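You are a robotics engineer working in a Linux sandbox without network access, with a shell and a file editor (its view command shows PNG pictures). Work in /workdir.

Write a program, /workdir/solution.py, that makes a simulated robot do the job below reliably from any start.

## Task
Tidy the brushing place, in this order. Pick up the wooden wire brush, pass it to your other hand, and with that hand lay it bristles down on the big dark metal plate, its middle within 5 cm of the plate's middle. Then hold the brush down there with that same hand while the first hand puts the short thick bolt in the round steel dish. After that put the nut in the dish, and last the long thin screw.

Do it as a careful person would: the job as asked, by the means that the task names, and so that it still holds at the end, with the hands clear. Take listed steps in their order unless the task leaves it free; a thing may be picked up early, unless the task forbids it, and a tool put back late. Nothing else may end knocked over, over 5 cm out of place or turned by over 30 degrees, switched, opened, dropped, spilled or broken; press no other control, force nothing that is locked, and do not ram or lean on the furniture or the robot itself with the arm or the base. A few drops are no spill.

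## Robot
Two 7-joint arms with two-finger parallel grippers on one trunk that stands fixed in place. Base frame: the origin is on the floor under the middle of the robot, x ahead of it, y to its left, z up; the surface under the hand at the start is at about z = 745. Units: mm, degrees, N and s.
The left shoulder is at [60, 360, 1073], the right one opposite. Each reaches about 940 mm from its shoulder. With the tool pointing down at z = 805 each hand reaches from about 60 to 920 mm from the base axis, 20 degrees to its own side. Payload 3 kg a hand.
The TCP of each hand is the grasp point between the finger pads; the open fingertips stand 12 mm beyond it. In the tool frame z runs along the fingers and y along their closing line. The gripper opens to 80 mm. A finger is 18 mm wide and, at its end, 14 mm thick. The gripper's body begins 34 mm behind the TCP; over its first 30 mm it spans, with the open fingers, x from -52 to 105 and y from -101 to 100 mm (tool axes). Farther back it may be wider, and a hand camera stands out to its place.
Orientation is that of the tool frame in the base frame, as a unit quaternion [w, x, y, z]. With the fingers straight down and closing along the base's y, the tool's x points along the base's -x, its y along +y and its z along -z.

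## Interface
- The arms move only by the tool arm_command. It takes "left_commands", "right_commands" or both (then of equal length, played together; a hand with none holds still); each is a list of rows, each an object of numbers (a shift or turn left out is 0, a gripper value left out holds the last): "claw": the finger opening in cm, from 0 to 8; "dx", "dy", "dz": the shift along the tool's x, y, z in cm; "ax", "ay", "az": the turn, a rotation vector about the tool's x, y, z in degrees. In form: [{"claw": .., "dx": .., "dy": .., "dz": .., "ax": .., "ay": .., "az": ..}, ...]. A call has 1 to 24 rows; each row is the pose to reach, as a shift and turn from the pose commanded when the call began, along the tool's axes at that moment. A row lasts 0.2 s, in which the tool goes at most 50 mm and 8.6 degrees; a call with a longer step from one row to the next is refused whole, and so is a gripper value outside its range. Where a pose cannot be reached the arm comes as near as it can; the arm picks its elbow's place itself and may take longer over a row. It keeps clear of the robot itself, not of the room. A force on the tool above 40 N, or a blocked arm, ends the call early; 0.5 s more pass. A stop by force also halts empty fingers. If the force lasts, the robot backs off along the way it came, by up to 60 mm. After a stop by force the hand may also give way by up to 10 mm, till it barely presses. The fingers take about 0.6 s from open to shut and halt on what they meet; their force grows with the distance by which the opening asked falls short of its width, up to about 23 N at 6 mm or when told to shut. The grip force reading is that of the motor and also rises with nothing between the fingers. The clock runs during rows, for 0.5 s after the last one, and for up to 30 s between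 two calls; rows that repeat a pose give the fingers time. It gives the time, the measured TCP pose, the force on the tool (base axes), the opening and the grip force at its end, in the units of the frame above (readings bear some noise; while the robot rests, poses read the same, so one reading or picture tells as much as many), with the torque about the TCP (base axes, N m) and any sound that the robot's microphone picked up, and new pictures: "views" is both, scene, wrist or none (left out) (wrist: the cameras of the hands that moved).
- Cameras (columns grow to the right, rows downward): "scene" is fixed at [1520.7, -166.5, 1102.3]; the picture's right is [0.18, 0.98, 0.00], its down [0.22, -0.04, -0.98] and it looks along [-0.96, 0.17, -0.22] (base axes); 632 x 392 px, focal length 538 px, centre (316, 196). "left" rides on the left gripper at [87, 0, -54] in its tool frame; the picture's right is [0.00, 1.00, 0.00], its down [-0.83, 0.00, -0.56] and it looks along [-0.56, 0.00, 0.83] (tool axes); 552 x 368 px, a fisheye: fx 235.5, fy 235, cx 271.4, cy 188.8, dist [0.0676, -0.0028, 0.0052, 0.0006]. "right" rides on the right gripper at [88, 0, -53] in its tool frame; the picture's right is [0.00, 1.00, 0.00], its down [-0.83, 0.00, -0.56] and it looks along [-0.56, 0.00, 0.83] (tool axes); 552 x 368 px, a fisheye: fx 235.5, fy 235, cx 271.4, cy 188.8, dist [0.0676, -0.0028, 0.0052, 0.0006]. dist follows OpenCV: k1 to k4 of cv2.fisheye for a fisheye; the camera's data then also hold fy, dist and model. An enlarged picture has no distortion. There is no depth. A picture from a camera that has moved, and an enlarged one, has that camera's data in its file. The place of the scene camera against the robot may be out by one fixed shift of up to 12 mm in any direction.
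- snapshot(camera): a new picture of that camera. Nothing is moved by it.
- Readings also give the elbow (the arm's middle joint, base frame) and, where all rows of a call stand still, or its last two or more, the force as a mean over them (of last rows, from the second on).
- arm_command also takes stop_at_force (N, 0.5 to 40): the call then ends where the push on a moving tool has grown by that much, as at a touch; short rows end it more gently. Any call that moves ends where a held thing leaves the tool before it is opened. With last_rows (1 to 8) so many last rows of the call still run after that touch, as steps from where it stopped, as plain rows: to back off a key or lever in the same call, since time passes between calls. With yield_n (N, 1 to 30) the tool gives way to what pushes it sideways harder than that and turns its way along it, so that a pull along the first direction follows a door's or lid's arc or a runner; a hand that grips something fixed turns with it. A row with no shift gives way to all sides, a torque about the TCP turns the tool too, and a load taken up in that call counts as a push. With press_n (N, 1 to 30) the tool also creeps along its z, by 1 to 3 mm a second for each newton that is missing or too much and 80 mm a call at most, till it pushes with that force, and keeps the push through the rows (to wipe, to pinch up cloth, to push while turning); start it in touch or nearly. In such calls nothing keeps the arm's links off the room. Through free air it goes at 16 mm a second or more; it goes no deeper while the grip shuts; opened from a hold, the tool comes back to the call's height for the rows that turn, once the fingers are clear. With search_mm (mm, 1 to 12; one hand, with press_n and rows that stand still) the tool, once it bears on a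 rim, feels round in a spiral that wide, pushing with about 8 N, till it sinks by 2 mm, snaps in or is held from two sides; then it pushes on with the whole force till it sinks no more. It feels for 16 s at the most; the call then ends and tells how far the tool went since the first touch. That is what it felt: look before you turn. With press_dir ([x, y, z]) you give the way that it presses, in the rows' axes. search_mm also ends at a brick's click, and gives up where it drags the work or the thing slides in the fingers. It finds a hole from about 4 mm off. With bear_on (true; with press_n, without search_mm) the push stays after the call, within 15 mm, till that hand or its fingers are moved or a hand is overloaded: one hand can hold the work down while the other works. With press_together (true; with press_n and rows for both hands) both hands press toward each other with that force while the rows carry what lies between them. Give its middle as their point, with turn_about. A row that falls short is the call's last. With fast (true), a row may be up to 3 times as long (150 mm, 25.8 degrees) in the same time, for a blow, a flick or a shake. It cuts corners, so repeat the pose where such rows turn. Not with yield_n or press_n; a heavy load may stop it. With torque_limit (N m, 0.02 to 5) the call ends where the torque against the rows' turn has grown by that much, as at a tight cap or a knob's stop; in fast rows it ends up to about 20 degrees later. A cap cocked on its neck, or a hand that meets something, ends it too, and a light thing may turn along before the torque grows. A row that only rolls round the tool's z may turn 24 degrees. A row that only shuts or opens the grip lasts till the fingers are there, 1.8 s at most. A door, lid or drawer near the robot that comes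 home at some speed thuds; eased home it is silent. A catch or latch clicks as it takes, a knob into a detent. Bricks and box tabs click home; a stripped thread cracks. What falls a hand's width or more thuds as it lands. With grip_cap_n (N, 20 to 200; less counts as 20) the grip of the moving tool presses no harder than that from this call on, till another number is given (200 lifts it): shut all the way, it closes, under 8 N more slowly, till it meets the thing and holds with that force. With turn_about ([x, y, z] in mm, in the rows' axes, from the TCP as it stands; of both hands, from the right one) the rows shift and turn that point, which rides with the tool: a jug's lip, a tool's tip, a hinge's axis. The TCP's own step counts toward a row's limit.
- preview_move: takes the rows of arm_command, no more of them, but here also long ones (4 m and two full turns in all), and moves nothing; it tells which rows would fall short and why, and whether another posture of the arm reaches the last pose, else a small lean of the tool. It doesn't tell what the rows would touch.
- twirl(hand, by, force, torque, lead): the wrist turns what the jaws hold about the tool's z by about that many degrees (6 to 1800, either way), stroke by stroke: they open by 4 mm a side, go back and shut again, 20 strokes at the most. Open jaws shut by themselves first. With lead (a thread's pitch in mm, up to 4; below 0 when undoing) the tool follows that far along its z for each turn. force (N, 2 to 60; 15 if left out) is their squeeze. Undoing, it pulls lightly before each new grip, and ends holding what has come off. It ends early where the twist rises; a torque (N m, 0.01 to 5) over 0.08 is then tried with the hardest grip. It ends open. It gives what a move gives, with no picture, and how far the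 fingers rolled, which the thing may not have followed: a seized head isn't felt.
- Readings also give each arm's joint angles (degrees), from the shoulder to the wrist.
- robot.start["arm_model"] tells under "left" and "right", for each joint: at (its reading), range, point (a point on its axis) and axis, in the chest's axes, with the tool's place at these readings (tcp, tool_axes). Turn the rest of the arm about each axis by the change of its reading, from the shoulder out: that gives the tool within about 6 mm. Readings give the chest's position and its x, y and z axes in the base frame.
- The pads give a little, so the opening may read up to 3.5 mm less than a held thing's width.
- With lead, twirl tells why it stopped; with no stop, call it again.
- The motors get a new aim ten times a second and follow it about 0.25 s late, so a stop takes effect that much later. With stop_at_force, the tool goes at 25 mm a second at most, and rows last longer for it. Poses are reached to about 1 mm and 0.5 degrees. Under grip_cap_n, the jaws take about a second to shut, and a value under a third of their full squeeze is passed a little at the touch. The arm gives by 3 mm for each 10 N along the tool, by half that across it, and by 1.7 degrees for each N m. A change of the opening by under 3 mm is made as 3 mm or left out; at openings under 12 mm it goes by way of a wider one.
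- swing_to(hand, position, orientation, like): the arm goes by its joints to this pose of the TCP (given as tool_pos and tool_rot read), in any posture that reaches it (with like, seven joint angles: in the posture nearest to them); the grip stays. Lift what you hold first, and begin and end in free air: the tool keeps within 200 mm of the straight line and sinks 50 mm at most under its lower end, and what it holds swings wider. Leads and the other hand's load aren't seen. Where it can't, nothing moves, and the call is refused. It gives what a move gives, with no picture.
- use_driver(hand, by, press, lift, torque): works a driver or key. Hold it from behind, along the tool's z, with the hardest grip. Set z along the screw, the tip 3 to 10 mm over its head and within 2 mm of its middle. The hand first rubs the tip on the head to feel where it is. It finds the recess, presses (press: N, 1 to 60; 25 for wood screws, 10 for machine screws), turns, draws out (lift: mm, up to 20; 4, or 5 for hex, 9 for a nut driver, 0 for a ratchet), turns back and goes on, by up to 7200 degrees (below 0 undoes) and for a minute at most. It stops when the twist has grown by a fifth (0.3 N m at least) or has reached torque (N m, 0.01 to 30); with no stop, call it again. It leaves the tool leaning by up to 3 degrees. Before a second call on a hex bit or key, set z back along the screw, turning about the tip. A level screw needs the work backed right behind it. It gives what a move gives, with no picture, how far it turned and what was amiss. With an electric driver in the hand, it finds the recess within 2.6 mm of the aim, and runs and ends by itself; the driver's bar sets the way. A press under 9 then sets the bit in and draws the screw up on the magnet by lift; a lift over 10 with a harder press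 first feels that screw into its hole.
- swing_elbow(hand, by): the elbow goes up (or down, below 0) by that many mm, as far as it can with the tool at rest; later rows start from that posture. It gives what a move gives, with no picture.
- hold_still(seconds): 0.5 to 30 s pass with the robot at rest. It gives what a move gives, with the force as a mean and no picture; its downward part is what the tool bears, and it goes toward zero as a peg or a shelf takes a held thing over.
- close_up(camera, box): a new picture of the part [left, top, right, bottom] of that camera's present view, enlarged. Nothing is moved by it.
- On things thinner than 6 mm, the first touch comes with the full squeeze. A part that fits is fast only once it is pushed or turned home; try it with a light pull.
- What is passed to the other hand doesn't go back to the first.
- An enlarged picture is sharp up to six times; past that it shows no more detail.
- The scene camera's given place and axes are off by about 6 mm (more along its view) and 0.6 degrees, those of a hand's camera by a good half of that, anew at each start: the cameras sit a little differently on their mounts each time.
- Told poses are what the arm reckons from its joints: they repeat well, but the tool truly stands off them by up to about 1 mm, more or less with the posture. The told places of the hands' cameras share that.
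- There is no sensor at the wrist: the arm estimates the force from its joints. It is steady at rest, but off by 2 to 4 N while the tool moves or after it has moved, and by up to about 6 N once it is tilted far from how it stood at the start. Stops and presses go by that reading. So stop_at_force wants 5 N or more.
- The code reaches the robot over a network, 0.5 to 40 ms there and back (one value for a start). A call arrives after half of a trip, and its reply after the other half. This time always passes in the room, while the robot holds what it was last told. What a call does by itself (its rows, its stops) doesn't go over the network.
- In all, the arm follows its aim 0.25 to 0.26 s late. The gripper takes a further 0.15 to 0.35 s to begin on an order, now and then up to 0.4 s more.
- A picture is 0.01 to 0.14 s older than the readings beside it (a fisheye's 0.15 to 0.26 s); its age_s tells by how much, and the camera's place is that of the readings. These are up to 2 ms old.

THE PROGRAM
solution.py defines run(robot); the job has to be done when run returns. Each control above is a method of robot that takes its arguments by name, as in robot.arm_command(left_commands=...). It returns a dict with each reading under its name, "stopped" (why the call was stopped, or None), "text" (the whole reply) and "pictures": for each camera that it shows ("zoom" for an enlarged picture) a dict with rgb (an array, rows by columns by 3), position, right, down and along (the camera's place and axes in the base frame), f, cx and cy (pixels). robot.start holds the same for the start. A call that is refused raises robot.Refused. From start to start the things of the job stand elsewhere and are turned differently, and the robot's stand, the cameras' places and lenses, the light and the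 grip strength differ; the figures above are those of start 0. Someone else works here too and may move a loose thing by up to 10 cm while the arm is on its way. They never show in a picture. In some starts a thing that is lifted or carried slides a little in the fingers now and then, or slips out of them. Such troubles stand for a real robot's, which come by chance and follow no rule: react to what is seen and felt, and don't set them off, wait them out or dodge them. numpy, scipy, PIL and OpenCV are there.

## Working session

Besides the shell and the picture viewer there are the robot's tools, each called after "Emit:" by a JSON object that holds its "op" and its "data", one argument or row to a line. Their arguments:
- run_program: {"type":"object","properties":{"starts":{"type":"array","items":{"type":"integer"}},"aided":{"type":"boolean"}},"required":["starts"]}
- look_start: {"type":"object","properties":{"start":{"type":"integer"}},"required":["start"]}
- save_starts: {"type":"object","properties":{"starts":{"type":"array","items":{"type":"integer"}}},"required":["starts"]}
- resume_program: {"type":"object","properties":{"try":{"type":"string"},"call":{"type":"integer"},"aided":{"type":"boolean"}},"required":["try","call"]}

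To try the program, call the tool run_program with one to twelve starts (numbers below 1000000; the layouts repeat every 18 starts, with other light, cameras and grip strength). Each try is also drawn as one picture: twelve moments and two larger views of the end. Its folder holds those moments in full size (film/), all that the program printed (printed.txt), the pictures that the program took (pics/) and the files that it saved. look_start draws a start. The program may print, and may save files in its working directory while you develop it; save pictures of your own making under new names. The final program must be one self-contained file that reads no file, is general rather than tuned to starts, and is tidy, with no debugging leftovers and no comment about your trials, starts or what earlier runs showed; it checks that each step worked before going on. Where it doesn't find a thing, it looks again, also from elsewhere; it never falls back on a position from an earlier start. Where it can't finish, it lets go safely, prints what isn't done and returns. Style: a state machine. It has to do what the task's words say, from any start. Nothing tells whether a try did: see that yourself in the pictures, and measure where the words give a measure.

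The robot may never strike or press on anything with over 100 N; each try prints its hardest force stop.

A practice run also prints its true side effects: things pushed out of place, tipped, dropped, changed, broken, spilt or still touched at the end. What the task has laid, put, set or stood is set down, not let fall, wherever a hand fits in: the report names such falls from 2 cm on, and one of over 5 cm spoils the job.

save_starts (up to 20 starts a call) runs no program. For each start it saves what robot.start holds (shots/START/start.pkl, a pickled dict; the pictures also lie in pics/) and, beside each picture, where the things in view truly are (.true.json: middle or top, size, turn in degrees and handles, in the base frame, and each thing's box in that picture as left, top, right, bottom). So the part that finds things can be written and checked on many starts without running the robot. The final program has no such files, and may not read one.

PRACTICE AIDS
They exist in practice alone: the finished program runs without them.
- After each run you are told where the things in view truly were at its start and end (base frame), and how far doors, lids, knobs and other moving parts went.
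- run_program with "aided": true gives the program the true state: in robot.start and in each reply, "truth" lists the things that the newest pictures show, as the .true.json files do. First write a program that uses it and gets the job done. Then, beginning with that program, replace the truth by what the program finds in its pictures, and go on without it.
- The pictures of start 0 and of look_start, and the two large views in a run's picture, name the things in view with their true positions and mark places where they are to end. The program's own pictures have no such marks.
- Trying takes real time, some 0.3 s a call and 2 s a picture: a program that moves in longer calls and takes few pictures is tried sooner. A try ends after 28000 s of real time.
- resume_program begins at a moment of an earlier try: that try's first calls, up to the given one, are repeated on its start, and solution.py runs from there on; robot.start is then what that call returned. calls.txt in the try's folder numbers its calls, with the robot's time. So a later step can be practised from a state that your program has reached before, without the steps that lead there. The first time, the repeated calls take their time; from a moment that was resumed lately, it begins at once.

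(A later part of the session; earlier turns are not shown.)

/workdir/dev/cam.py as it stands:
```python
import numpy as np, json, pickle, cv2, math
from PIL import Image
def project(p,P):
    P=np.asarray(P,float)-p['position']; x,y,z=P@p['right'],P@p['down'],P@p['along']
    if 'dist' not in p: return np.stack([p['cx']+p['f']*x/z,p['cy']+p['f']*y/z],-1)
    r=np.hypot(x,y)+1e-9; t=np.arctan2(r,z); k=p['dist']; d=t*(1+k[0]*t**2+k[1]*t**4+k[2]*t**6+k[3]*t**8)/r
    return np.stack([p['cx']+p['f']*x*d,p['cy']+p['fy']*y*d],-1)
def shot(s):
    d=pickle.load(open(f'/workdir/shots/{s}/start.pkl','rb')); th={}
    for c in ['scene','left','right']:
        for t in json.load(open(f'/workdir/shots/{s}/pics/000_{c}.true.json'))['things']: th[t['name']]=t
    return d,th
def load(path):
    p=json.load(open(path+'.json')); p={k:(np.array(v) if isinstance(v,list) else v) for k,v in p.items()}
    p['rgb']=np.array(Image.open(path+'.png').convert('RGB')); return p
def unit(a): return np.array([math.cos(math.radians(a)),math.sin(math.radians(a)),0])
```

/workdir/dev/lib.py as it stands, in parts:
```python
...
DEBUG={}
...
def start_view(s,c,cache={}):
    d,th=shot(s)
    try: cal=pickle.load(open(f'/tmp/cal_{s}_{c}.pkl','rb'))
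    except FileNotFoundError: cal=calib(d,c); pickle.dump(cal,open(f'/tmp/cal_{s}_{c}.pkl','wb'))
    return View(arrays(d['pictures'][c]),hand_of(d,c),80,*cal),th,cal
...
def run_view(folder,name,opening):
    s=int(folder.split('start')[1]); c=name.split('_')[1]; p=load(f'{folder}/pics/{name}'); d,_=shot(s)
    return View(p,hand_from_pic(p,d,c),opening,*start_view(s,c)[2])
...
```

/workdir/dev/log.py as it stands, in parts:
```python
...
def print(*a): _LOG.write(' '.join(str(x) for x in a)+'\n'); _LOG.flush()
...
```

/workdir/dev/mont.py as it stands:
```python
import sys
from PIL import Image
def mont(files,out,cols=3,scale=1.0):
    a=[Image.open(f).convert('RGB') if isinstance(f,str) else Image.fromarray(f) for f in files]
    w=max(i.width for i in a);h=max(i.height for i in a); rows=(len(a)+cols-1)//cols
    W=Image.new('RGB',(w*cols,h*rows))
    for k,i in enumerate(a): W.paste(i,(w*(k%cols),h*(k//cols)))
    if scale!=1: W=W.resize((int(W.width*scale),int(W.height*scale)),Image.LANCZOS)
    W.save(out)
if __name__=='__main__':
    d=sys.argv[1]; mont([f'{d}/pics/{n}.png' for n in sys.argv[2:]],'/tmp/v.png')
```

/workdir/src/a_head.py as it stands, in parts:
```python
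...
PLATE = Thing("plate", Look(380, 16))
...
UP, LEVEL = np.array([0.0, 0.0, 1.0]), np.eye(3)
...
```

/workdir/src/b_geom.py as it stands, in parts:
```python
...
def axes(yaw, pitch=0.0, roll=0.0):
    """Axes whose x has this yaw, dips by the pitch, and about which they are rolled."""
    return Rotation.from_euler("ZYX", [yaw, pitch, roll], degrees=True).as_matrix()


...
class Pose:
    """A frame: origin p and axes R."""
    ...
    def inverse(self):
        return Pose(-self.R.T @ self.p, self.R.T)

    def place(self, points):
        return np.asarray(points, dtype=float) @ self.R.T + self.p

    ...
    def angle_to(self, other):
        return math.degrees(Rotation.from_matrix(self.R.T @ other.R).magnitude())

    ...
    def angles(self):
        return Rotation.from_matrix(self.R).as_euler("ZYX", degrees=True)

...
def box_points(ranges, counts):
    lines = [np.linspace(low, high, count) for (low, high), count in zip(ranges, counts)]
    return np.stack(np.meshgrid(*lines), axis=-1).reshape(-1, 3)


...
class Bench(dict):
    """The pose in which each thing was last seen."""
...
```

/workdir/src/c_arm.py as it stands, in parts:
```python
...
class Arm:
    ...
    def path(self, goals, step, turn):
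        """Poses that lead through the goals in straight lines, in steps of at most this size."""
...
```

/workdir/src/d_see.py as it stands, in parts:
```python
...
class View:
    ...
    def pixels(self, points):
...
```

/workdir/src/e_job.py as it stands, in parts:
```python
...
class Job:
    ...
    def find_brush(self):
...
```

```bash
cd /workdir && sed -n 331,800p src/e_job.py
```

```text
    def pass_brush(self):
        """Hold the brush across in front of the robot; the other hand takes the head's free end."""
        giver, taker = self.first, self.second
        held, free = (NECK, TIP) if self.hold.p[0] < BALANCE else (TIP, NECK)
        across = Pose(PASS_PLACE, axes(giver.outward - head_grip(held).heading))
        self.carry_brush(giver, across @ Pose([-(NECK + TIP) / 2, 0, 0], LEVEL))

        beside = self.bench[BRUSH].place([free, 0, 75]) + along(taker.outward) * 25 - [130, 0, 0]
        taker.travel(Pose(beside, tool_axes(taker.outward)), opening=FULL_OPENING, slack=40)
        brush = find_held_brush(taker.view(), self.bench[BRUSH], held, free)
        if brush is None or not giver.holding:
            raise Trouble(f"the brush is not seen in the {giver.side} hand")
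        grip = brush @ head_grip(free)
        taker.move(grip.backed(60), opening=BRUSH_OPENING)
        self.shut_on(taker, grip, HEAD_WIDTH - 5, HEAD_WIDTH + 4)

        self.passed, self.hold, taker.picked_at = True, brush.inverse() @ taker.pose, None
        giver.set_opening(BRUSH_OPENING)
        giver.move(giver.pose.backed(60), step=15)
        giver.park()
        if not taker.holding:
            raise Trouble(f"the {taker.side} hand lost the brush")
        return State.LAY_BRUSH

    def lay_brush(self):
        hand = self.second
        contact = plan_lay(hand, self.bench, self.hold)
        if contact is None:
            raise Stuck("the plate is out of reach")
        self.carry_brush(hand, contact @ self.hold.inverse())
        above = hand.touch(contact, early=9, late=12)
        if above is None or above > 20 or not hand.holding:
            raise Trouble("the brush did not meet the plate")
        hand.set_opening(BRUSH_OPENING)
        hand.move(hand.pose.backed(50), step=15)
        self.laid = True
        return State.CHECK_BRUSH

    def check_brush(self):
        plate, brush = self.locate(self.second, PLATE), self.locate(self.second, BRUSH)
        if brush.R[2, 2] < 0.98 or level_distance(brush.p, plate.p) > CENTRED:
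            print("The brush does not stand in the plate's middle.")
            return State.FIND_BRUSH
        if BOLT in self.parts_left:
            return State.HOLD_DOWN
        self.second.park()
        return State.FIND_PART if self.parts_left else State.DONE

    def hold_down(self):
        hand = self.second
        contact = plan_press(hand, self.bench[BRUSH])
        if contact is None:
            return State.FIND_BRUSH
        contact = self.approach_brush(hand, contact)
        hand.move(contact.shifted(UP * 20), opening=0)
        hand.set_opening(0)
        above = hand.touch(contact, early=5, late=8)
        if above is None or above > 8:
            raise Trouble("the fingers did not meet the brush's back")
        self.pressing = True
        self.keep_pressing()
        return State.FIND_PART

    def keep_pressing(self):
        """See to it that the brush is pressed down, if this is the time for that."""
        hand = self.second
        if self.pressing and hand.upward_force < HOLD_N - 4:
            hand.command([{}] * 5, press_n=HOLD_N, press_dir=(-UP @ hand.pose.R).tolist(), bear_on=True)
            if hand.upward_force < HOLD_N / 2 or hand.pose.p[2] < self.bench[BRUSH].p[2] + 8:
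                self.pressing = False
                raise Trouble("the brush is not held down")

    def release(self):
        self.pressing = False
        self.second.move(self.second.pose.shifted(UP * 35), step=8, slack=20)
        self.second.park()
        return State.FIND_PART

    # ---- the small parts

    def find_part(self):
        self.locate(self.first, self.parts_left[0])
        return State.GRIP_PART

    def nudge_dish(self):
        """Push the dish from within, a little way off a part that lies under its rim."""
        hand, dish, part = self.first, self.bench[DISH], self.parts_left[0]
        away = normalized(at_height(dish.p - self.bench[part].p, 0))
        room = 44 - level_distance(dish.p, self.dish_home)
        if level_distance(dish.p, self.bench[part].p) > DISH_RADIUS + 50 or room < 10:
            raise Stuck(f"the {part.name} cannot be gripped where it lies")
        end = plan_in_dish(hand, dish.p + away * (55 + min(room, 30)), DISH_RIM_Z - 12)
        start = Pose(at_height(dish.p + away * 30, end.p[2]), end.R)
        hand.travel(start.raised_to(TRAVEL_Z), opening=0)
        hand.move(start, end, step=6, stop_at_force=TOUCH_N + 5)
        hand.move(end.shifted(-15 * away), step=8)
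        self.locate(hand, DISH)
        return State.FIND_PART

    def grip_part(self):
        hand, part = self.first, self.parts_left[0]
        place, pinch = self.bench[part], plan_pinch(hand, self.bench, part)
        if pinch is None:
            return State.NUDGE_DISH
        hand.travel(pinch.shifted(UP * 40), opening=45)
        hand.view()
        seen = self.spot(hand, part)
        if seen is None or level_distance(seen.p, place.p) > 10:
            raise Trouble(f"the {part.name} is no longer where it was seen")
        pinch = plan_pinch(hand, self.bench, part) or pinch
        self.keep_pressing()
        hand.move(pinch.shifted(UP * 20), opening=part.thickness + 16)
        above = hand.touch(pinch, early=5, late=5)
        if above is None or above > 4:
            raise Trouble(f"the fingers did not reach the bench beside the {part.name}")
        hand.move(hand.pose.shifted(UP))
        hand.set_opening(0)
        if not (hand.holding and abs(hand.opening - part.thickness) < 4):
            hand.set_opening(hand.opening + 16)
            raise Trouble(f"the {part.name} was missed")
        self.hold, hand.picked_at = seen.inverse() @ hand.pose, hand.pose
        return State.PUT_PART

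    def put_part(self):
        hand, part = self.first, self.parts_left[0]
        load = self.hold.inverse().place([(side * part.length / 2, 0, -3) for side in (-1, 1)])
        try:
            hand.carry(standing_on(hand.pose, DISH_RIM_Z + 8, load))
            for _ in range(3):
                dish = self.bench[DISH]
                place = dish.p + along(hand.bearing(dish.p) + 90) * 28 * part.dish_side
                contact = plan_in_dish(hand, place, DISH_FLOOR_Z, load)
                hand.carry(standing_on(contact, DISH_RIM_Z + 8, load))
                seen = find_dish(hand.view(), self.bench)
                if seen and level_distance(seen.p, dish.p) < 10:
                    break
                self.locate(hand, DISH)
            self.keep_pressing()
            # A leaning hand's load meets the floor first, and may swing level in the fingers.
            dip = contact.p[2] - standing_on(contact, DISH_FLOOR_Z).p[2]
            above = hand.touch(contact, early=6, late=6 + dip)
            if above is None or above > 16:
                raise Trouble("the fingers did not reach the dish's floor")
        finally:
            self.bench[part] = Pose(at_height(hand.pose.p, BENCH_Z), LEVEL)
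        hand.set_opening(hand.opening + 10)
        hand.move(hand.pose.shifted(UP * 30), step=10)
        return State.CHECK_PART

    def check_part(self):
        """The part is in the dish once that shows more black than before, from one of two places."""
        hand, part = self.first, self.parts_left[0]
        dish = self.locate(hand, DISH)
        contents = dish_contents(hand.last_view, dish)
        if not has_gained(contents, self.contents, part):
            view = hand.look_at(dish.p - along(hand.outward) * 70, DISH.look)
            contents = dish_contents(view or hand.last_view, dish)
        if not has_gained(contents, self.contents, part):
            return State.FIND_PART
        self.contents = contents
        self.bench.pop(self.parts_left.pop(0))
        if self.pressing:
            return State.RELEASE
        return State.FIND_PART if self.parts_left else State.CHECK_BRUSH

    def recover(self):
        """Let go, and take the job up again where it stands."""
        self.let_go()
        if self.dish_home is None:
            return State.SURVEY
        if not self.laid:
            return State.FIND_BRUSH
        if not self.parts_left or BOLT in self.parts_left and not self.pressing:
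            return State.CHECK_BRUSH
        return State.CHECK_PART


def run(robot):
    job = Job(robot)
    try:
        job.run()
    except Stuck as reason:
        job.pressing = False
        with contextlib.suppress(Trouble):
            job.let_go()
            job.first.park()
            job.second.park()
        print(f"Stopped because {reason}. Not done: {', '.join(job.not_done()) or 'the last check'}.")
    else:
        print("The brush stands on the plate; the bolt, the nut and the screw lie in the dish.")
```

```bash
cd /workdir && ls runs | tail -15; cat dev/fliptest.py; cat dev/tail.py; cat dev/build.sh; cat /tmp/mk.py; cat /tmp/cl3.py
```

```text
016_start7
016_start8
016_start9
017_start0
017_start1
017_start2
017_start5
017_start6
017_start8
018_start0
018_start3
018_start5
018_start6
018_start8
018_start9


# ======== development: flip the brush to and fro with different grips
VARIANTS=[(-112,0),(-116,25),(-104,0),(-112,-20),(-120,12),(-95,0)]
def look_truth(job):
    job.first.link.call('snapshot',camera='scene'); return TRUTH['wire brush']
def my_run(self):
    global FLIP_PLACES, FLIP_LEANS
    self.survey(); hand=self.first; k=int(abs(hand.link.robot.start['left_tool_pos'][0]*10))%len(VARIANTS); n=0
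    for _ in range(22):
        try:
            st=self.find_brush(); v=None
            if st is State.TIP_BRUSH:
                nx=self.tip_brush(); log('RESULT tip',nx.name,look_truth(self)['tilt'])
            else:
                v=VARIANTS[(k+n)%len(VARIANTS)] if st is State.FLIP_BRUSH else (-112,0)
                FLIP_PLACES,FLIP_LEANS=(v[0],),(v[1],)
                try: nx=self.flip_brush()
                except Trouble as e:
                    log('RESULT',st.name,v,'TROUBLE',str(e)[:70],round(hand.pose.p[2]-BENCH_Z)); n+=st is State.FLIP_BRUSH and 'longer' not in str(e); raise
                log('RESULT',st.name,v,nx.name,look_truth(self)['tilt']); n+=st is State.FLIP_BRUSH and nx is not State.DRAW_NEARER
            if nx is State.DRAW_NEARER: self.draw_nearer()
        except Trouble as e: self.let_go()
        if n>=len(VARIANTS): break
Job.run=my_run


# ======== development logging
DEBUG={}
_LOG=open('log.txt','w')
np.set_printoptions(precision=1,suppress=True,linewidth=200)
def log(*a): _LOG.write(' '.join(str(x) for x in a)+'\n'); _LOG.flush()
NAMES={PLATE:'cast plate',DISH:'steel parts dish',BRUSH:'wire brush',BOLT:'short bolt',NUT:'steel nut',SCREW:'75 mm screw'}
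TRUTH={}; NCALL=[0,0,0]; LINK=[]
def true_brush():
    t=TRUTH['wire brush']; c=np.array(t['centre']); h=np.array(t['handles'][0]); d=c-h
    if t['tilt']<45:
        pitch=math.degrees(math.asin(np.clip((h[2]-c[2]-13)/76,-1,1))); R=axes(t['yaw'],pitch,0)
    else:
        u=along(t['yaw']); R=axes(t['yaw'],0,np.sign(d@np.cross(UP,u))*t['tilt'])
    return Pose(c+9.5*R[:,2],R)
def err(thing,p):
    t=TRUTH.get(NAMES[thing])
    if p is None: return 'NONE'
    s=f'{p.p} {p.angles}'
    if t is None: return s
    if thing is BRUSH:
        e=true_brush().inverse()@p; return s+f' ERR {e.p} {e.angles} tilt {t["tilt"]}'
    return s+f' ERR {(p.p-t["centre"])[:2]}'
_call=Link.call
def call(self,control,**kw):
    NCALL[:]=[0,control,self.readings.get(kw.get('hand','left')+'_joint angles')]; r=_call(self,control,**kw); LINK[:]=[self]
    for t in r.get('truth',[]): TRUTH[t['name']]=t
    if r.get('stopped'): log('     stop:',r['stopped'][:90],'F',r['left_wrist_force'],r['right_wrist_force'])
    if r.get('sound'): log('     sound:',r['sound'])
    return r
Link.call=call
_spot=Job.spot
def spot(self,hand,thing):
    DEBUG.clear(); p=_spot(self,hand,thing); x=''
    if 'grey' in DEBUG: x=f'{DEBUG["grey"]:.2f}'
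    if 'brush' in DEBUG: x=f'{DEBUG["brush"][0]:.2f} {sorted(DEBUG["brush"][1])[::-1][:2]}'
    log('   spot',hand.side[0],thing.name,err(thing,p),x); return p
Job.spot=spot
def wrap(name,thing,key):
    f=globals()[name]
    def g(*a):
        p=f(*a); d=DEBUG.get(key); log('  ',name,err(thing,p),round(float(d[0] if isinstance(d,tuple) else d or 0),2)); return p
    globals()[name]=g
wrap('find_brush_near',BRUSH,'near'); wrap('find_held_brush',BRUSH,'held'); wrap('find_dish',DISH,'grey')
_dc=dish_contents
def dish_contents(v,d):
    m=_dc(v,d); log('   contents',m.sum(),[int(c.sum()) for c,_,_ in DEBUG['contents'].patches(m,10)]); return m
_move=Arm.move
def move(self,*g,**k):
    try: return _move(self,*g,**k)
    except Trouble as e:
        log('   move failed',self.side,'goal',g[-1].p,g[-1].angles,'at',self.pose.p,self.pose.angles,'spare',round(self.spare(g[-1])),self.link.readings[self.side+'_joint angles']); raise
Arm.move=move
_touch=Arm.touch
def touch(self,*a,**k):
    r=_touch(self,*a,**k); log('   touch',self.side,None if r is None else round(r,1),self.pose.p,'w',self.opening); return r
Arm.touch=touch
def wrap_state(name):
    f=getattr(Job,name)
    def g(self):
        r=self.first.link.readings; log(f"{r['t']:.0f}s",name.upper(),'wR',r['right_grip_width'],'wL',r['left_grip_width'],'FL',r['left_wrist_force'],'brush',*( [TRUTH['wire brush'][k] for k in('centre','yaw','tilt')] if 'wire brush' in TRUTH else []))
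        try: return f(self)
        except (Trouble,Stuck) as e: log('  !!',type(e).__name__,e); raise
    setattr(Job,name,g)
for _s in State:
    if _s is not State.DONE: wrap_state(_s.name.lower())
_run=run
def run(robot):
    for t in robot.start.get('truth',[]): TRUTH[t['name']]=t
    _run(robot)
_park=Arm.park
def park(self):
    t=self.link.readings['t']; n=NCALL[0]; _park(self)
    if NCALL[1]=='swing_to': log('   swung',self.side,NCALL[2],'->',self.joints,round(self.link.readings['t']-t,1))
Arm.park=park
#!/bin/bash
# build.sh [dev files...]: with no argument the final program
cd /workdir
if [ $# -eq 0 ]; then cat src/[a-e]_*.py | grep -v 'DEBUG\[' > solution.py; else cat src/[a-e]_*.py "$@" > solution.py; fi
python3 -m py_compile solution.py && wc -l solution.py
import sys,re,os
sys.path.insert(0,'/workdir/dev')
from lib import *
out=[]
for d in sorted(glob.glob('runs/016_*')+glob.glob('runs/01[7-9]_*')+glob.glob('runs/02*')):
    if not os.path.exists(d+'/log.txt'): continue
    L=[l for l in open(d+'/log.txt') if re.match(r'\s+(spot|find_brush_near|find_held_brush|find_dish)',l)][6:]
    pics=sorted(os.path.basename(p)[:-4] for p in glob.glob(d+'/pics/*.png') if '000_' not in p)
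    if len(L)!=len(pics): print('mismatch',d,len(L),len(pics)); continue
    plate=None
    for l,p in zip(L,pics):
        v=[np.array(x.split(),float) for x in re.findall(r'\[([-\d. e+]+)\]',l)]
        if 'plate' in l and len(v)>=2: plate=(v[0],v[1][0])
        if re.match(r'\s+spot . brush',l) and 'ERR' in l:
            t=Pose(v[0],axes(*v[1]))@Pose(v[2],axes(*v[3])).inverse()
            out.append((d,p,t.p,t.R,plate))
pickle.dump(out,open('/tmp/brushset.pkl','wb')); print(len(out), collections.Counter(int(round(abs(Pose(o[2],o[3]).angles[2])/90)) for o in out))
import sys
sys.path.insert(0,'/workdir/dev')
from lib import *
import lib
from multiprocessing import Pool
S=pickle.load(open('/tmp/brushset.pkl','rb'))
mode=sys.argv[1]
def init(self,chart):
    self.chart=chart
    rough=chart.roughness > 3*np.median(chart.roughness[chart.seen])
    ref=np.percentile(chart.redness[chart.wood],75); r=chart.redness/ref
    if mode=='old':
        self.wood_gain=(2.0*chart.wood-1)*chart.seen; self.bristle_gain=((~chart.wood&rough)-0.5)*chart.seen
    elif mode=='soft':
        self.wood_gain=np.where(chart.redness<0.42,np.clip((r-0.45)/0.3,-1,1),-1)*chart.seen
        self.bristle_gain=np.where(rough,np.clip((0.8-r)/0.3,-1,0.5),-0.5)*chart.seen
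    elif mode=='soft2':
        self.wood_gain=np.where(chart.redness<0.42,np.clip((r-0.45)/0.45,-1,1),-1)*chart.seen
        self.bristle_gain=np.where(rough,np.clip((0.85-r)/0.3,-1,0.6),-0.6)*chart.seen
    elif mode=='hard':
        self.wood_gain=(2.0*chart.wood-1)*chart.seen; self.bristle_gain=(((r<0.75)&rough)-0.5)*chart.seen
        self.wood_gain[chart.wood&(r<0.75)&rough]=0
BrushMatch.__init__=init
def f(o):
    d,p,tp,tR,pl=o; t=Pose(tp,tR); b=Bench()
    if pl: b[PLATE]=Pose(pl[0],axes(pl[1]))
    DEBUG.clear(); g=find_brush(run_view(d,p,80),b)
    if 'brush' not in DEBUG: return d,p,None
    ov,sc,m,br=DEBUG['brush']; e=t.inverse()@br; s=sorted(sc)[::-1]
    return d,p,round(t.angles[2]),round(e.angle_to(Pose(e.p,LEVEL))),e.p,ov,(s[0]-s[1])/s[0]
for s in range(12): start_view(s,'left'); start_view(s,'right')
with Pool(2) as P: R=P.map(f,S)
for k in (0,1,2):
    r=[x for x in R if x[2] is not None and round(abs(x[2])/90)==k]
    ok=[x for x in r if x[3]<20]
    print(mode,'class',k,len(ok),'/',len(r),'margins',np.sort([100*x[6] for x in ok])[:5],'ov min %.2f'%min(x[5] for x in ok),'err',np.abs([x[4] for x in ok]).mean(0),np.abs([x[4] for x in ok]).max(0),'wrong',collections.Counter(x[0][5:] for x in r if x[3]>=20))
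```

```bash
cd /workdir && for s in 8 3; do echo == $s; grep -v swung runs/018_start$s/log.txt | cut -c1-220 | head -60; done
```

```text
== 8
0s SURVEY wR 79.9 wL 79.9 FL [0.0, 0.0, 0.0] brush [583.0, -40.0, 765.0] -11.0 0
   spot r plate NONE 0.50
   spot l plate [868.6 183.6 761. ] [0. 0. 0.] ERR [-6.4 -3.4] 0.92
   spot r dish [ 809.8 -396.1  787. ] [0. 0. 0.] ERR [-4.2  1.9] 0.95
   spot l dish [ 807.9 -393.4  787. ] [0. 0. 0.] ERR [-6.1  4.6] 0.80
   spot r brush [583.7 -37.1 774.5] [-10.6   0.    0. ] ERR [0.1 3.  0. ] [0.4 0.  0. ] tilt 0 0.93 [8990, 8096]
   spot l brush [579.6 -40.4 774.5] [-10.5   0.    0. ] ERR [-3.3 -1.   0. ] [0.5 0.  0. ] tilt 0 0.97 [5485, 3966]
   spot l plate [870.4 186.3 761. ] [0. 0. 0.] ERR [-4.6 -0.7] 0.93
   spot r dish [ 812.4 -397.7  787. ] [0. 0. 0.] ERR [-1.6  0.3] 0.98
   contents 0 []
20s FIND_BRUSH wR 79.9 wL 79.9 FL [0.7, 1.1, -1.5] brush [583.0, -40.0, 765.0] -11.0 0
   spot r brush [582.6 -40.4 774.5] [-10.9   0.    0. ] ERR [-0.3 -0.4  0. ] [0.1 0.  0. ] tilt 0 0.97 [5714, 4336]
28s FLIP_BRUSH wR 79.9 wL 79.9 FL [-0.1, 1.2, -2.7] brush [583.0, -40.0, 765.0] -11.0 0
   find_brush_near [583.4 -40.2 774.5] [-10.7   0.    0. ] ERR [ 0.4 -0.2  0. ] [0.3 0.  0. ] tilt 0 0.98
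     stop: stopped in row 12 (right hand): the force on the tool changed by as much as was asked; the F [-1.0, -0.1, -2.9] [2.0, -0.1, 3.3]
   touch right 4.6 [434.8 -88.2 991.5] w 22.4
RESULT GRIP_BRUSH (-112, 0) FIND_BRUSH 178
55s FIND_BRUSH wR 55.8 wL 79.9 FL [-0.5, 0.5, -2.6] brush [518.0, 58.0, 763.0] -119.0 178
   spot r brush [512.9  58.1 760.4] [-123.2   -0.    83. ] ERR [ 2.4  4.6 -7. ] [  4.2   0.1 -99. ] tilt 178 0.75 [3816, 3812]
67s TIP_BRUSH wR 79.6 wL 79.9 FL [-0.2, -1.0, -2.3] brush [518.0, 58.0, 763.0] -119.0 178
   find_brush_near NONE 0.39
  !! Trouble the brush is no longer where it was seen
75s FIND_BRUSH wR 55.8 wL 79.9 FL [1.1, -0.7, -1.6] brush [518.0, 58.0, 763.0] -119.0 178
   spot r brush [517.8  54.5 753.8] [-118.    1.  180.] ERR [ 3.1 -1.2 -0.3] [-1. -1. -2.] tilt 178 0.82 [3955, 3664]
87s FLIP_BRUSH wR 79.6 wL 79.9 FL [0.8, -2.9, -3.0] brush [518.0, 58.0, 763.0] -119.0 178
   find_brush_near [516.2  52.1 753.8] [-118.9    1.   180. ] ERR [ 6.1 -0.9 -0.3] [-0. -1. -2.] tilt 178 0.96
   touch right None [545.1  88.  970.4] w 22.4
RESULT FLIP_BRUSH (-112, 0) FIND_BRUSH 83
115s FIND_BRUSH wR 56.4 wL 79.9 FL [-1.7, -0.2, -0.7] brush [54.0, -158.0, 60.0] -8.0 83
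   spot r brush NONE 
   spot r brush NONE 
   spot r brush NONE 
   spot r brush NONE 
   spot r brush NONE 
   spot r brush NONE 
   spot r brush NONE 
   spot r brush NONE 
   spot r brush NONE 0.17 [310, 0]
   spot r brush NONE 
   spot r brush NONE 
  !! Stuck the brush was not found
== 3
0s SURVEY wR 80.2 wL 80.2 FL [0.0, 0.0, 0.0] brush [789.0, -88.0, 765.0] -171.0 0
   spot r plate NONE 0.50
   spot l plate [535.1 221.7 761. ] [78.  0.  0.] ERR [ 1.1 -2.3] 0.66
   spot r dish [ 588.5 -410.3  787. ] [0. 0. 0.] ERR [-3.5 -0.3] 0.98
   spot l dish [ 588.4 -413.2  787. ] [0. 0. 0.] ERR [-3.6 -3.2] 0.65
   spot r brush [786.3 -88.9 774.5] [-171.3    0.     0. ] ERR [2.8 0.4 0. ] [-0.3  0.   0. ] tilt 0 0.96 [5174, 4565]
   spot l brush [782.5 -92.1 774.5] [-171.3    0.     0. ] ERR [7.  3.1 0. ] [-0.3  0.   0. ] tilt 0 0.93 [7298, 5926]
   spot l plate [527.8 221.4 761. ] [78.  0.  0.] ERR [-6.2 -2.6] 0.96
   spot r dish [ 590.3 -410.1  787. ] [0. 0. 0.] ERR [-1.7 -0.1] 0.98
   contents 0 []
18s FIND_BRUSH wR 80.2 wL 80.2 FL [0.8, -2.7, 1.4] brush [789.0, -88.0, 765.0] -171.0 0
   spot r brush [785.3 -88.6 774.5] [-171.2    0.     0. ] ERR [ 3.7 -0.   0. ] [-0.2  0.   0. ] tilt 0 0.98 [5974, 4607]
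26s FLIP_BRUSH wR 80.2 wL 80.2 FL [0.9, -1.9, 1.6] brush [789.0, -88.0, 765.0] -171.0 0
RESULT GRIP_BRUSH (-112, 0) DRAW_NEARER 0
26s DRAW_NEARER wR 80.2 wL 80.2 FL [0.9, -1.9, 1.6] brush [789.0, -88.0, 765.0] -171.0 0
   find_brush_near [787.8 -88.1 774.5] [-171.2    0.     0. ] ERR [ 1.2 -0.   0. ] [-0.2  0.   0. ] tilt 0 0.97
40s FIND_BRUSH wR 55.9 wL 80.2 FL [0.7, -1.8, 1.1] brush [709.0, -88.0, 765.0] -171.0 0
   spot r brush [705.2 -89.2 774.5] [-171.    0.    0.] ERR [3.9 0.6 0. ] [0. 0. 0.] tilt 0 0.98 [5997, 4660]
48s FLIP_BRUSH wR 79.8 wL 80.2 FL [-0.3, -0.1, 1.2] brush [709.0, -88.0, 765.0] -171.0 0
RESULT GRIP_BRUSH (-112, 0) DRAW_NEARER 0
48s DRAW_NEARER wR 79.8 wL 80.2 FL [-0.3, -0.1, 1.2] brush [709.0, -88.0, 765.0] -171.0 0
   find_brush_near [704.5 -88.4 774.5] [-171.    0.    0.] ERR [ 4.5 -0.3  0. ] [-0.  0.  0.] tilt 0 0.95
61s FIND_BRUSH wR 56.2 wL 80.2 FL [-0.3, 0.4, 2.1] brush [631.0, -91.0, 765.0] -173.0 0
   spot r brush [627.4 -91.9 774.5] [-172.7    0.     0. ] ERR [3.7 0.5 0. ] [0.3 0.  0. ] tilt 0 0.97 [5956, 4573]
70s FLIP_BRUSH wR 80.2 wL 80.2 FL [0.7, -3.0, 2.4] brush [631.0, -91.0, 765.0] -173.0 0
   find_brush_near [624.8 -92.  774.5] [-172.4    0.     0. ] ERR [6.3 0.3 0. ] [0.6 0.  0. ] tilt 0 0.95
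   touch right None [ 621.7 -241.5  971.2] w 22.0
RESULT GRIP_BRUSH (-112, 0) FIND_BRUSH 6
101s FIND_BRUSH wR 56.2 wL 80.2 FL [-0.2, -1.8, 1.0] brush [258.0, -374.0, 750.0] -160.0 6
   spot r brush [ 255.2 -375.8  753.8] [-158.7    1.  -180. ] ERR [ 3.6  0.7 -6. ] [   0.3    6.3 -180. ] tilt 6 0.92 [1962, 1896]
   spot r brush [ 249.8 -374.5  774.5] [-158.5    0.     0. ] ERR [10.  -2.5 14.2] [0.5 5.3 0. ] tilt 6 0.87 [4401, 4114]
113s FLIP_BRUSH wR 80.2 wL 80.2 FL [1.5, -0.5, 0.2] brush [258.0, -374.0, 750.0] -159.0 6
   find_brush_near NONE 0.79
  !! Trouble the brush is no longer where it was seen
RESULT GRIP_BRUSH (-112, 0) TROUBLE the brush is no longer where it was seen 78
120s FIND_BRUSH wR 55.9 wL 80.2 FL [2.6, -1.1, 0.2] brush [258.0, -373.0, 750.0] -159.0 6
   spot r brush [ 248.7 -374.2  774.5] [-158.3    0.     0. ] ERR [11.3 -2.2 14.1] [0.7 5.3 0.1] tilt 6 0.88 [4492, 4176]
128s FLIP_BRUSH wR 80.2 wL 80.2 FL [0.2, -0.4, 0.6] brush [258.0, -373.0, 750.0] -159.0 6
   find_brush_near NONE 0.79
  !! Trouble the brush is no longer where it was seen
RESULT GRIP_BRUSH (-112, 0) TROUBLE the brush is no longer where it was seen 78
134s FIND_BRUSH wR 55.9 wL 80.2 FL [1.0, -0.8, 0.4] brush [258.0, -373.0, 750.0] -159.0 6
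   spot r brush [ 250.1 -373.6  774.5] [-158.    0.    0.] ERR [10.2 -1.4 14.2] [0.  5.3 0. ] tilt 6 0.87 [4512, 4180]
143s FLIP_BRUSH wR 80.2 wL 80.2 FL [0.2, -1.8, 1.6] brush [258.0, -372.0, 750.0] -158.0 6
   find_brush_near NONE 0.79
  !! Trouble the brush is no longer where it was seen
RESULT GRIP_BRUSH (-112, 0) TROUBLE the brush is no longer where it was seen 78
150s FIND_BRUSH wR 55.9 wL 80.2 FL [0.3, -0.9, 1.2] brush [258.0, -372.0, 750.0] -158.0 6
   spot r brush [ 251.3 -372.2  774.5] [-157.3    0.     0. ] ERR [ 8.5 -2.3 14.3] [0.7 5.3 0.1] tilt 6 0.88 [4497, 4198]
160s FLIP_BRUSH wR 80.2 wL 80.2 FL [-0.2, -0.1, 2.1] brush [258.0, -372.0, 750.0] -158.0 6
   find_brush_near NONE 0.79
  !! Trouble the brush is no longer where it was seen
RESULT GRIP_BRUSH (-112, 0) TROUBLE the brush is no longer where it was seen 78
166s FIND_BRUSH wR 55.9 wL 80.2 FL [-1.1, -1.9, 1.2] brush [258.0, -371.0, 750.0] -158.0 6
   spot r brush [ 252.1 -371.1  774.5] [-156.9    0.     0. ] ERR [ 7.8 -2.1 14.4] [1.1 5.3 0.1] tilt 6 0.88 [4514, 4272]
175s FLIP_BRUSH wR 80.2 wL 80.2 FL [-0.5, -1.0, 0.3] brush [258.0, -371.0, 750.0] -158.0 6
   find_brush_near NONE 0.79
  !! Trouble the brush is no longer where it was seen
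RESULT GRIP_BRUSH (-112, 0) TROUBLE the brush is no longer where it was seen 78
181s FIND_BRUSH wR 55.9 wL 80.2 FL [0.1, 0.1, 0.8] brush [258.0, -371.0, 750.0] -157.0 6
```

```bash
cd /workdir && cat dev/lib.py && python3 /tmp/mk.py && cat > /tmp/cl4.py <<'EOF'
import sys
sys.path.insert(0,'/workdir/dev')
from lib import *
import lib
from multiprocessing import Pool
S=pickle.load(open('/tmp/brushset.pkl','rb'))
def f(o):
    d,p,tp,tR,pl=o; t=Pose(tp,tR); b=Bench()
    if pl: b[PLATE]=Pose(pl[0],axes(pl[1]))
    DEBUG.clear(); g=find_brush(run_view(d,p,80),b)
    if 'brush' not in DEBUG: return d,p,None
    ov,sc,m,br=DEBUG['brush']; e=t.inverse()@br; s=sorted(sc)[::-1]
    return d,p,round(t.angles[2]),round(e.angle_to(Pose(e.p,LEVEL))),e.p,ov,(s[0]-s[1])/s[0]
if __name__=='__main__':
    for s in range(12): start_view(s,'left'); start_view(s,'right')
    with Pool(2) as P: R=P.map(f,S)
    for k in (0,1,2):
        r=[x for x in R if x[2] is not None and round(abs(x[2])/90)==k]
        ok=[x for x in r if x[3]<20]
        print('class',k,len(ok),'/',len(r),'margins',np.sort([100*x[6] for x in ok])[:5],'ov min %.2f'%min(x[5] for x in ok),'err',np.abs([x[4] for x in ok]).mean(0),np.abs([x[4] for x in ok]).max(0),'wrong',collections.Counter(x[0][5:] for x in r if x[3]>=20))
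    seen=set()
    for x in R:
        if x[2] is not None and x[3]>=20 and (x[0],x[2]) not in seen: seen.add((x[0],x[2])); print(x)
EOF
time python3 /tmp/cl4.py
```

```text
import sys,glob,json,pickle
sys.path.insert(0,'/workdir/dev')
DEBUG={}
for _f in sorted(glob.glob('/workdir/src/[a-e]_*.py')): exec(compile(open(_f).read(),_f,'exec'))
from cam import shot,load
from mont import mont
np.set_printoptions(precision=1,suppress=True,linewidth=170)
def hand_of(d,c):
    w,x,y,z=d[c+'_tool_rot']; return Pose(d[c+'_tool_pos'],Rotation.from_quat([x,y,z,w]).as_matrix())
def arrays(p): return {k:(np.array(v) if isinstance(v,(list,tuple)) else v) for k,v in p.items()}
def calib(d,c):
    v=View(arrays(d['pictures'][c]),hand_of(d,c),80); return v.mount_error(),v.bench_tone()
def start_view(s,c,cache={}):
    d,th=shot(s)
    try: cal=pickle.load(open(f'/tmp/cal_{s}_{c}.pkl','rb'))
    except FileNotFoundError: cal=calib(d,c); pickle.dump(cal,open(f'/tmp/cal_{s}_{c}.pkl','wb'))
    return View(arrays(d['pictures'][c]),hand_of(d,c),80,*cal),th,cal
def hand_from_pic(p,d,c):
    p0=arrays(d['pictures'][c]); h0=hand_of(d,c)
    F=lambda q: Pose(q['position'],np.column_stack([q['right'],q['down'],q['along']]))
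    return F(p)@F(p0).inverse()@h0
def run_view(folder,name,opening):
    s=int(folder.split('start')[1]); c=name.split('_')[1]; p=load(f'{folder}/pics/{name}'); d,_=shot(s)
    return View(p,hand_from_pic(p,d,c),opening,*start_view(s,c)[2])
def overlay(v):
    im=v.picture['rgb'].copy(); e=cv2.Canny(v.clear*255,50,100)>0; im[e]=(255,0,0); return im
def show_match(match,brush):
    t=match.chart; im=np.clip(np.exp(t.tones)*170,0,255).astype(np.uint8); c=match.drawn(brush)
    a=im.copy(); a[~t.seen]//=3
    for val,col in((1,(255,255,0)),(2,(0,255,255))): a[cv2.Canny((c==val).astype(np.uint8)*255,50,100)>0]=col
    b=np.zeros_like(im); b[...,0]=t.wood*255; b[...,2]=np.clip(t.roughness*255/0.044,0,255); b[...,1]=(match.bristle_gain>0)*120
    return np.hstack([a,b])
mismatch runs/017_start0 23 29
mismatch runs/017_start5 15 18
mismatch runs/017_start6 31 45
mismatch runs/018_start0 47 48
mismatch runs/018_start3 47 50
mismatch runs/018_start5 46 47
mismatch runs/018_start6 48 54
mismatch runs/018_start8 19 21
mismatch runs/018_start9 67 89
132 Counter({0: 54, 1: 49, 2: 29})
class 0 54 / 54 margins [12.6 20.3 20.4 21.4 21.7] ov min 0.95 err [1.2 0.9 0. ] [4.1 3.9 0.4] wrong Counter()
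class 1 49 / 49 margins [14.8 20.2 29.7 30.3 30.7] ov min 0.77 err [1.4 1.3 1.1] [4.2 7.2 3.3] wrong Counter()
class 2 29 / 29 margins [15.1 16.7 17.3 17.7 17.8] ov min 0.82 err [0.9 1.1 0.3] [2.2 2.3 0.4] wrong Counter()
real	0m30.524s
user	0m56.040s
sys	0m2.172s
```

```bash
cd /workdir && sed -i "s/if '000_' not in p)/if '000_' not in p and 'scene' not in p)/" /tmp/mk.py && python3 /tmp/mk.py && time python3 /tmp/cl4.py
```

```text
304 Counter({0: 148, 2: 98, 1: 58})
class 0 147 / 148 margins [1.1 3.8 3.8 4.1 4.3] ov min 0.80 err [2.4 1.  1.8] [12.1  3.9 14.4] wrong Counter({'018_start3': 1})
class 1 58 / 58 margins [14.8 20.2 29.7 30.3 30.7] ov min 0.77 err [1.3 1.2 1. ] [4.2 7.2 3.3] wrong Counter()
class 2 42 / 98 margins [ 0.1  0.6  7.7 13.5 14.1] ov min 0.63 err [1.1 1.  0.3] [4.3 2.5 0.4] wrong Counter({'018_start5': 21, '018_start0': 20, '018_start6': 15})
('runs/018_start0', '070_right', 178, 178, array([  0.9,  -0.5, -21. ]), np.float64(0.8451041080472707), 0.2213284898806435)
('runs/018_start3', '085_right', 0, 180, array([ 3.6,  0.7, -6. ]), np.float64(0.9195979899497487), 0.03314635390107088)
('runs/018_start5', '045_right', -178, 178, array([  1.3,  -2.7, -20.9]), np.float64(0.8542607223476298), 0.1632762312633833)
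('runs/018_start6', '156_right', 178, 178, array([  8.1,  -1.2, -21. ]), np.float64(0.8446643109540636), 0.04660529344073648)
real	1m14.956s
user	2m11.167s
sys	0m5.525s
```

```bash
cd /workdir && cat > /tmp/sh1.py <<'EOF'
import sys
sys.path.insert(0,'/workdir/dev')
from lib import *
S=pickle.load(open('/tmp/brushset.pkl','rb'))
rows=[]
for dd,pp in (('runs/018_start0','070_right'),('runs/018_start5','045_right'),('runs/018_start6','156_right')):
    d,p,tp,tR,pl=[o for o in S if o[0]==dd and o[1]==pp][0]
    b=Bench(); b[PLATE]=Pose(pl[0],axes(pl[1])); v=run_view(d,p,80); DEBUG.clear(); find_brush(v,b)
    ov,sc,m,br=DEBUG['brush']; print(sc, np.median(m.chart.roughness[m.chart.seen]))
    im=np.clip(np.exp(m.chart.tones)*170,0,255).astype(np.uint8)
    red=np.clip(m.chart.redness*900,0,255).astype(np.uint8); rg=np.clip(m.chart.roughness*255/0.06,0,255).astype(np.uint8)
    a=np.hstack([x[70:370,60:380] for x in (im,np.dstack([red]*3),np.dstack([rg]*3))])
    rows.append(a)
cv2.imwrite('/tmp/v.png',cv2.resize(np.vstack(rows),None,fx=1.3,fy=1.3)[...,::-1])
EOF
python3 /tmp/sh1.py
```

```text
[3854, 2167, 2413, 2753, 3001, 1804, 1713, 268] 0.0053648013
[3736, 2609, 2554, 3126, 2846, 1909, 1767, 648] 0.005003177
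[3476, 2958, 2651, 3314, 2702, 2124, 2191, 388] 0.001981649
```

View /tmp/v.png

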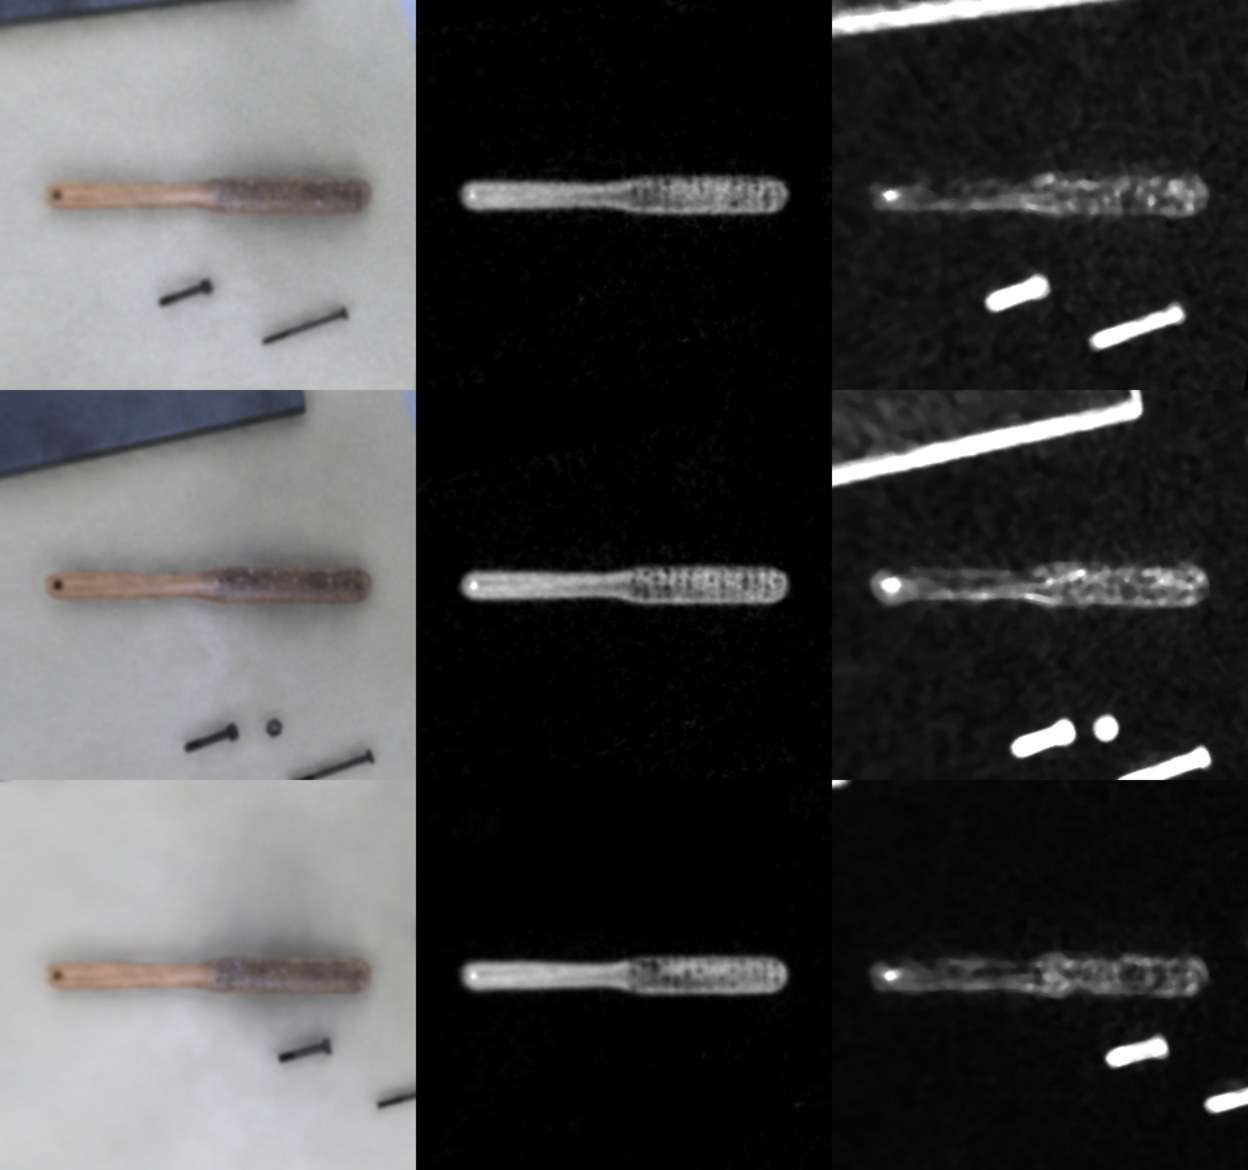

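```bash
cd /workdir && cat > /tmp/ft.py <<'EOF'
import sys
sys.path.insert(0,'/workdir/dev')
from lib import *
from multiprocessing import Pool
S=pickle.load(open('/tmp/brushset.pkl','rb'))
def feats(v,t):
    up=np.sign(t.R[2,2]); out=[]
    for rng in((-110,-30),(30,110)):
        pts=t.place(box_points((rng,(-5,5),(6*up,6*up)),(40,5,1))); px=v.pixels(pts).astype(np.float32)[None]
        tn=cv2.remap(v.tones,px,None,cv2.INTER_LINEAR)[0]; r=cv2.remap(v.roughness,px,None,cv2.INTER_LINEAR)[0]
        out.append([np.median(tn[:,1]),np.median(tn[:,0]-tn[:,1]),np.median(tn[:,0]-tn[:,2]),np.median(tn[:,0]),np.median(r)*10])
    return np.array(out)
def f(o):
    d,p,tp,tR,pl=o; t=Pose(tp,tR)
    if abs(t.R[2,2])<0.9: return None
    v=run_view(d,p,80); return d,int(np.sign(t.R[2,2])),feats(v,t)
if __name__=='__main__':
    with Pool(2) as P: R=[r for r in P.map(f,S) if r]
    np.set_printoptions(precision=2)
    G=collections.defaultdict(list)
    for d,k,F in R: G[k,d].append(F)
    print('handle: bright red warm R rough | head-handle')
    for (k,d),F in sorted(G.items()):
        F=np.array(F); D=F[:,1]-F[:,0]; print(k,d[5:],len(F),F[:,0].mean(0),'min',D.min(0),'max',D.max(0))
EOF
python3 /tmp/ft.py
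```

```text
handle: bright red warm R rough | head-handle
-1 016_start0 2 [-0.25  0.18  0.27 -0.08  0.19] min [-0.36 -0.13 -0.31 -0.49  0.11] max [-0.34 -0.13 -0.31 -0.46  0.18]
-1 016_start1 2 [-0.29  0.2   0.35 -0.09  0.19] min [-0.36 -0.13 -0.35 -0.48  0.35] max [-0.31 -0.13 -0.34 -0.44  0.49]
-1 016_start10 9 [-0.51  0.18  0.29 -0.34  0.2 ] min [-0.23 -0.17 -0.41 -0.38  0.24] max [-0.14 -0.15 -0.37 -0.29  0.33]
-1 016_start2 10 [-0.34  0.19  0.32 -0.16  0.17] min [-0.4  -0.1  -0.31 -0.5   0.12] max [-0.28 -0.09 -0.28 -0.38  0.22]
-1 016_start5 1 [-0.34  0.18  0.28 -0.16  0.21] min [-0.37 -0.14 -0.33 -0.5   0.35] max [-0.37 -0.14 -0.33 -0.5   0.35]
-1 016_start6 2 [-0.29  0.2   0.35 -0.08  0.13] min [-0.42 -0.13 -0.36 -0.56  0.19] max [-0.27 -0.13 -0.35 -0.41  0.2 ]
-1 016_start8 3 [-0.19  0.16  0.22 -0.04  0.17] min [-0.6  -0.11 -0.25 -0.7   0.13] max [-0.46 -0.07 -0.21 -0.53  0.37]
-1 017_start0 3 [-0.24  0.17  0.27 -0.07  0.19] min [-0.38 -0.13 -0.32 -0.51  0.14] max [-0.34 -0.11 -0.29 -0.48  0.18]
-1 017_start5 2 [-0.31  0.17  0.24 -0.14  0.2 ] min [-0.47 -0.13 -0.31 -0.59  0.34] max [-0.34 -0.1  -0.25 -0.48  0.37]
-1 017_start6 5 [-0.26  0.17  0.25 -0.09  0.2 ] min [-0.65 -0.09 -0.21 -0.71  0.04] max [-0.5  -0.05 -0.16 -0.59  0.55]
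-1 018_start0 20 [-0.21  0.18  0.31 -0.03  0.13] min [-0.55 -0.05 -0.17 -0.59  0.02] max [-0.49 -0.03 -0.14 -0.53  0.09]
-1 018_start5 21 [-0.29  0.19  0.31 -0.1   0.17] min [-0.59 -0.05 -0.14 -0.62  0.05] max [-0.54 -0.03 -0.1  -0.57  0.11]
-1 018_start6 16 [-0.25  0.2   0.33 -0.05  0.11] min [-0.56 -0.09 -0.26 -0.61  0.03] max [-0.45 -0.05 -0.16 -0.53  0.08]
-1 018_start8 2 [-0.28  0.19  0.33 -0.1   0.15] min [-0.38 -0.09 -0.28 -0.45  0.1 ] max [-0.36 -0.08 -0.26 -0.44  0.13]
1 016_start0 9 [-0.26  0.17  0.26 -0.09  0.21] min [-0.14 -0.01 -0.07 -0.13 -0.1 ] max [-0.01  0.04  0.07  0.01  0.02]
1 016_start1 1 [-0.26  0.2   0.35 -0.06  0.2 ] min [-0.04 -0.02 -0.09 -0.05 -0.  ] max [-0.04 -0.02 -0.09 -0.05 -0.  ]
1 016_start10 2 [-0.44  0.18  0.3  -0.26  0.22] min [-0.13  0.04  0.07 -0.09 -0.05] max [ 0.02  0.04  0.07  0.06 -0.02]
1 016_start11 4 [-0.25  0.18  0.3  -0.07  0.22] min [-0.22 -0.04 -0.14 -0.2  -0.02] max [0.04 0.01 0.02 0.   0.02]
1 016_start2 1 [-0.28  0.18  0.29 -0.11  0.19] min [-0.24  0.   -0.03 -0.24 -0.  ] max [-0.24  0.   -0.03 -0.24 -0.  ]
1 016_start3 4 [-0.26  0.18  0.31 -0.08  0.23] min [-0.17 -0.02 -0.09 -0.19 -0.1 ] max [ 0.01 -0.01 -0.08 -0.01  0.02]
1 016_start4 5 [-0.27  0.17  0.26 -0.1   0.24] min [-0.16  0.03  0.04 -0.11 -0.11] max [-0.    0.05  0.11  0.04  0.02]
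1 016_start5 10 [-0.26  0.17  0.25 -0.09  0.21] min [-0.2   0.02  0.03 -0.15 -0.03] max [-0.05  0.05  0.1  -0.01  0.02]
1 016_start6 1 [-0.27  0.21  0.36 -0.06  0.12] min [-0.08 -0.01 -0.06 -0.09  0.01] max [-0.08 -0.01 -0.06 -0.09  0.01]
1 016_start7 5 [-0.24  0.16  0.24 -0.08  0.23] min [-0.31  0.02  0.   -0.27 -0.07] max [0.05 0.04 0.09 0.07 0.01]
1 016_start8 1 [-0.46  0.18  0.3  -0.27  0.18] min [ 0.05  0.01 -0.04  0.06 -0.01] max [ 0.05  0.01 -0.04  0.06 -0.01]
1 016_start9 5 [-0.3   0.17  0.25 -0.13  0.19] min [-0.29  0.02  0.03 -0.24 -0.01] max [0.01 0.05 0.1  0.04 0.07]
1 017_start0 9 [-0.2   0.18  0.3  -0.02  0.19] min [-0.06 -0.19 -0.33 -0.06 -0.13] max [0.26 0.04 0.06 0.06 0.03]
1 017_start1 1 [-0.25  0.2   0.35 -0.05  0.2 ] min [-0.04 -0.02 -0.09 -0.06 -0.01] max [-0.04 -0.02 -0.09 -0.06 -0.01]
1 017_start2 1 [-0.28  0.18  0.29 -0.11  0.19] min [-0.24  0.   -0.03 -0.24 -0.  ] max [-0.24  0.   -0.03 -0.24 -0.  ]
1 017_start5 5 [-0.3   0.18  0.29 -0.12  0.22] min [-0.26 -0.04 -0.17 -0.25 -0.02] max [0.04 0.04 0.1  0.   0.01]
1 017_start6 4 [-0.28  0.19  0.32 -0.08  0.19] min [-0.08 -0.05 -0.17 -0.08 -0.06] max [0.07 0.02 0.   0.05 0.02]
1 017_start8 4 [-0.32  0.17  0.26 -0.15  0.21] min [-0.15 -0.04 -0.12 -0.1  -0.09] max [ 0.07  0.06  0.14  0.06 -0.02]
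1 018_start0 3 [-0.26  0.17  0.26 -0.09  0.19] min [-0.04  0.03  0.05  0.01 -0.04] max [-0.02  0.04  0.1   0.01 -0.03]
1 018_start3 23 [-0.28  0.18  0.3  -0.1   0.17] min [-0.23 -0.19 -0.32 -0.22 -0.14] max [ 0.33  0.   -0.02  0.14  0.  ]
1 018_start5 1 [-0.32  0.18  0.29 -0.14  0.21] min [-0.08  0.04  0.08 -0.03  0.  ] max [-0.08  0.04  0.08 -0.03  0.  ]
1 018_start6 5 [-0.25  0.2   0.33 -0.05  0.12] min [-0.27 -0.03 -0.11 -0.26 -0.  ] max [-0.08  0.01  0.01 -0.08  0.03]
1 018_start8 1 [-0.46  0.19  0.31 -0.28  0.17] min [ 0.04  0.   -0.04  0.05 -0.02] max [ 0.04  0.   -0.04  0.05 -0.02]
1 018_start9 43 [-0.38  0.2   0.31 -0.19  0.18] min [-0.12  0.01  0.01 -0.1  -0.  ] max [-0.01  0.04  0.09  0.02  0.06]
```

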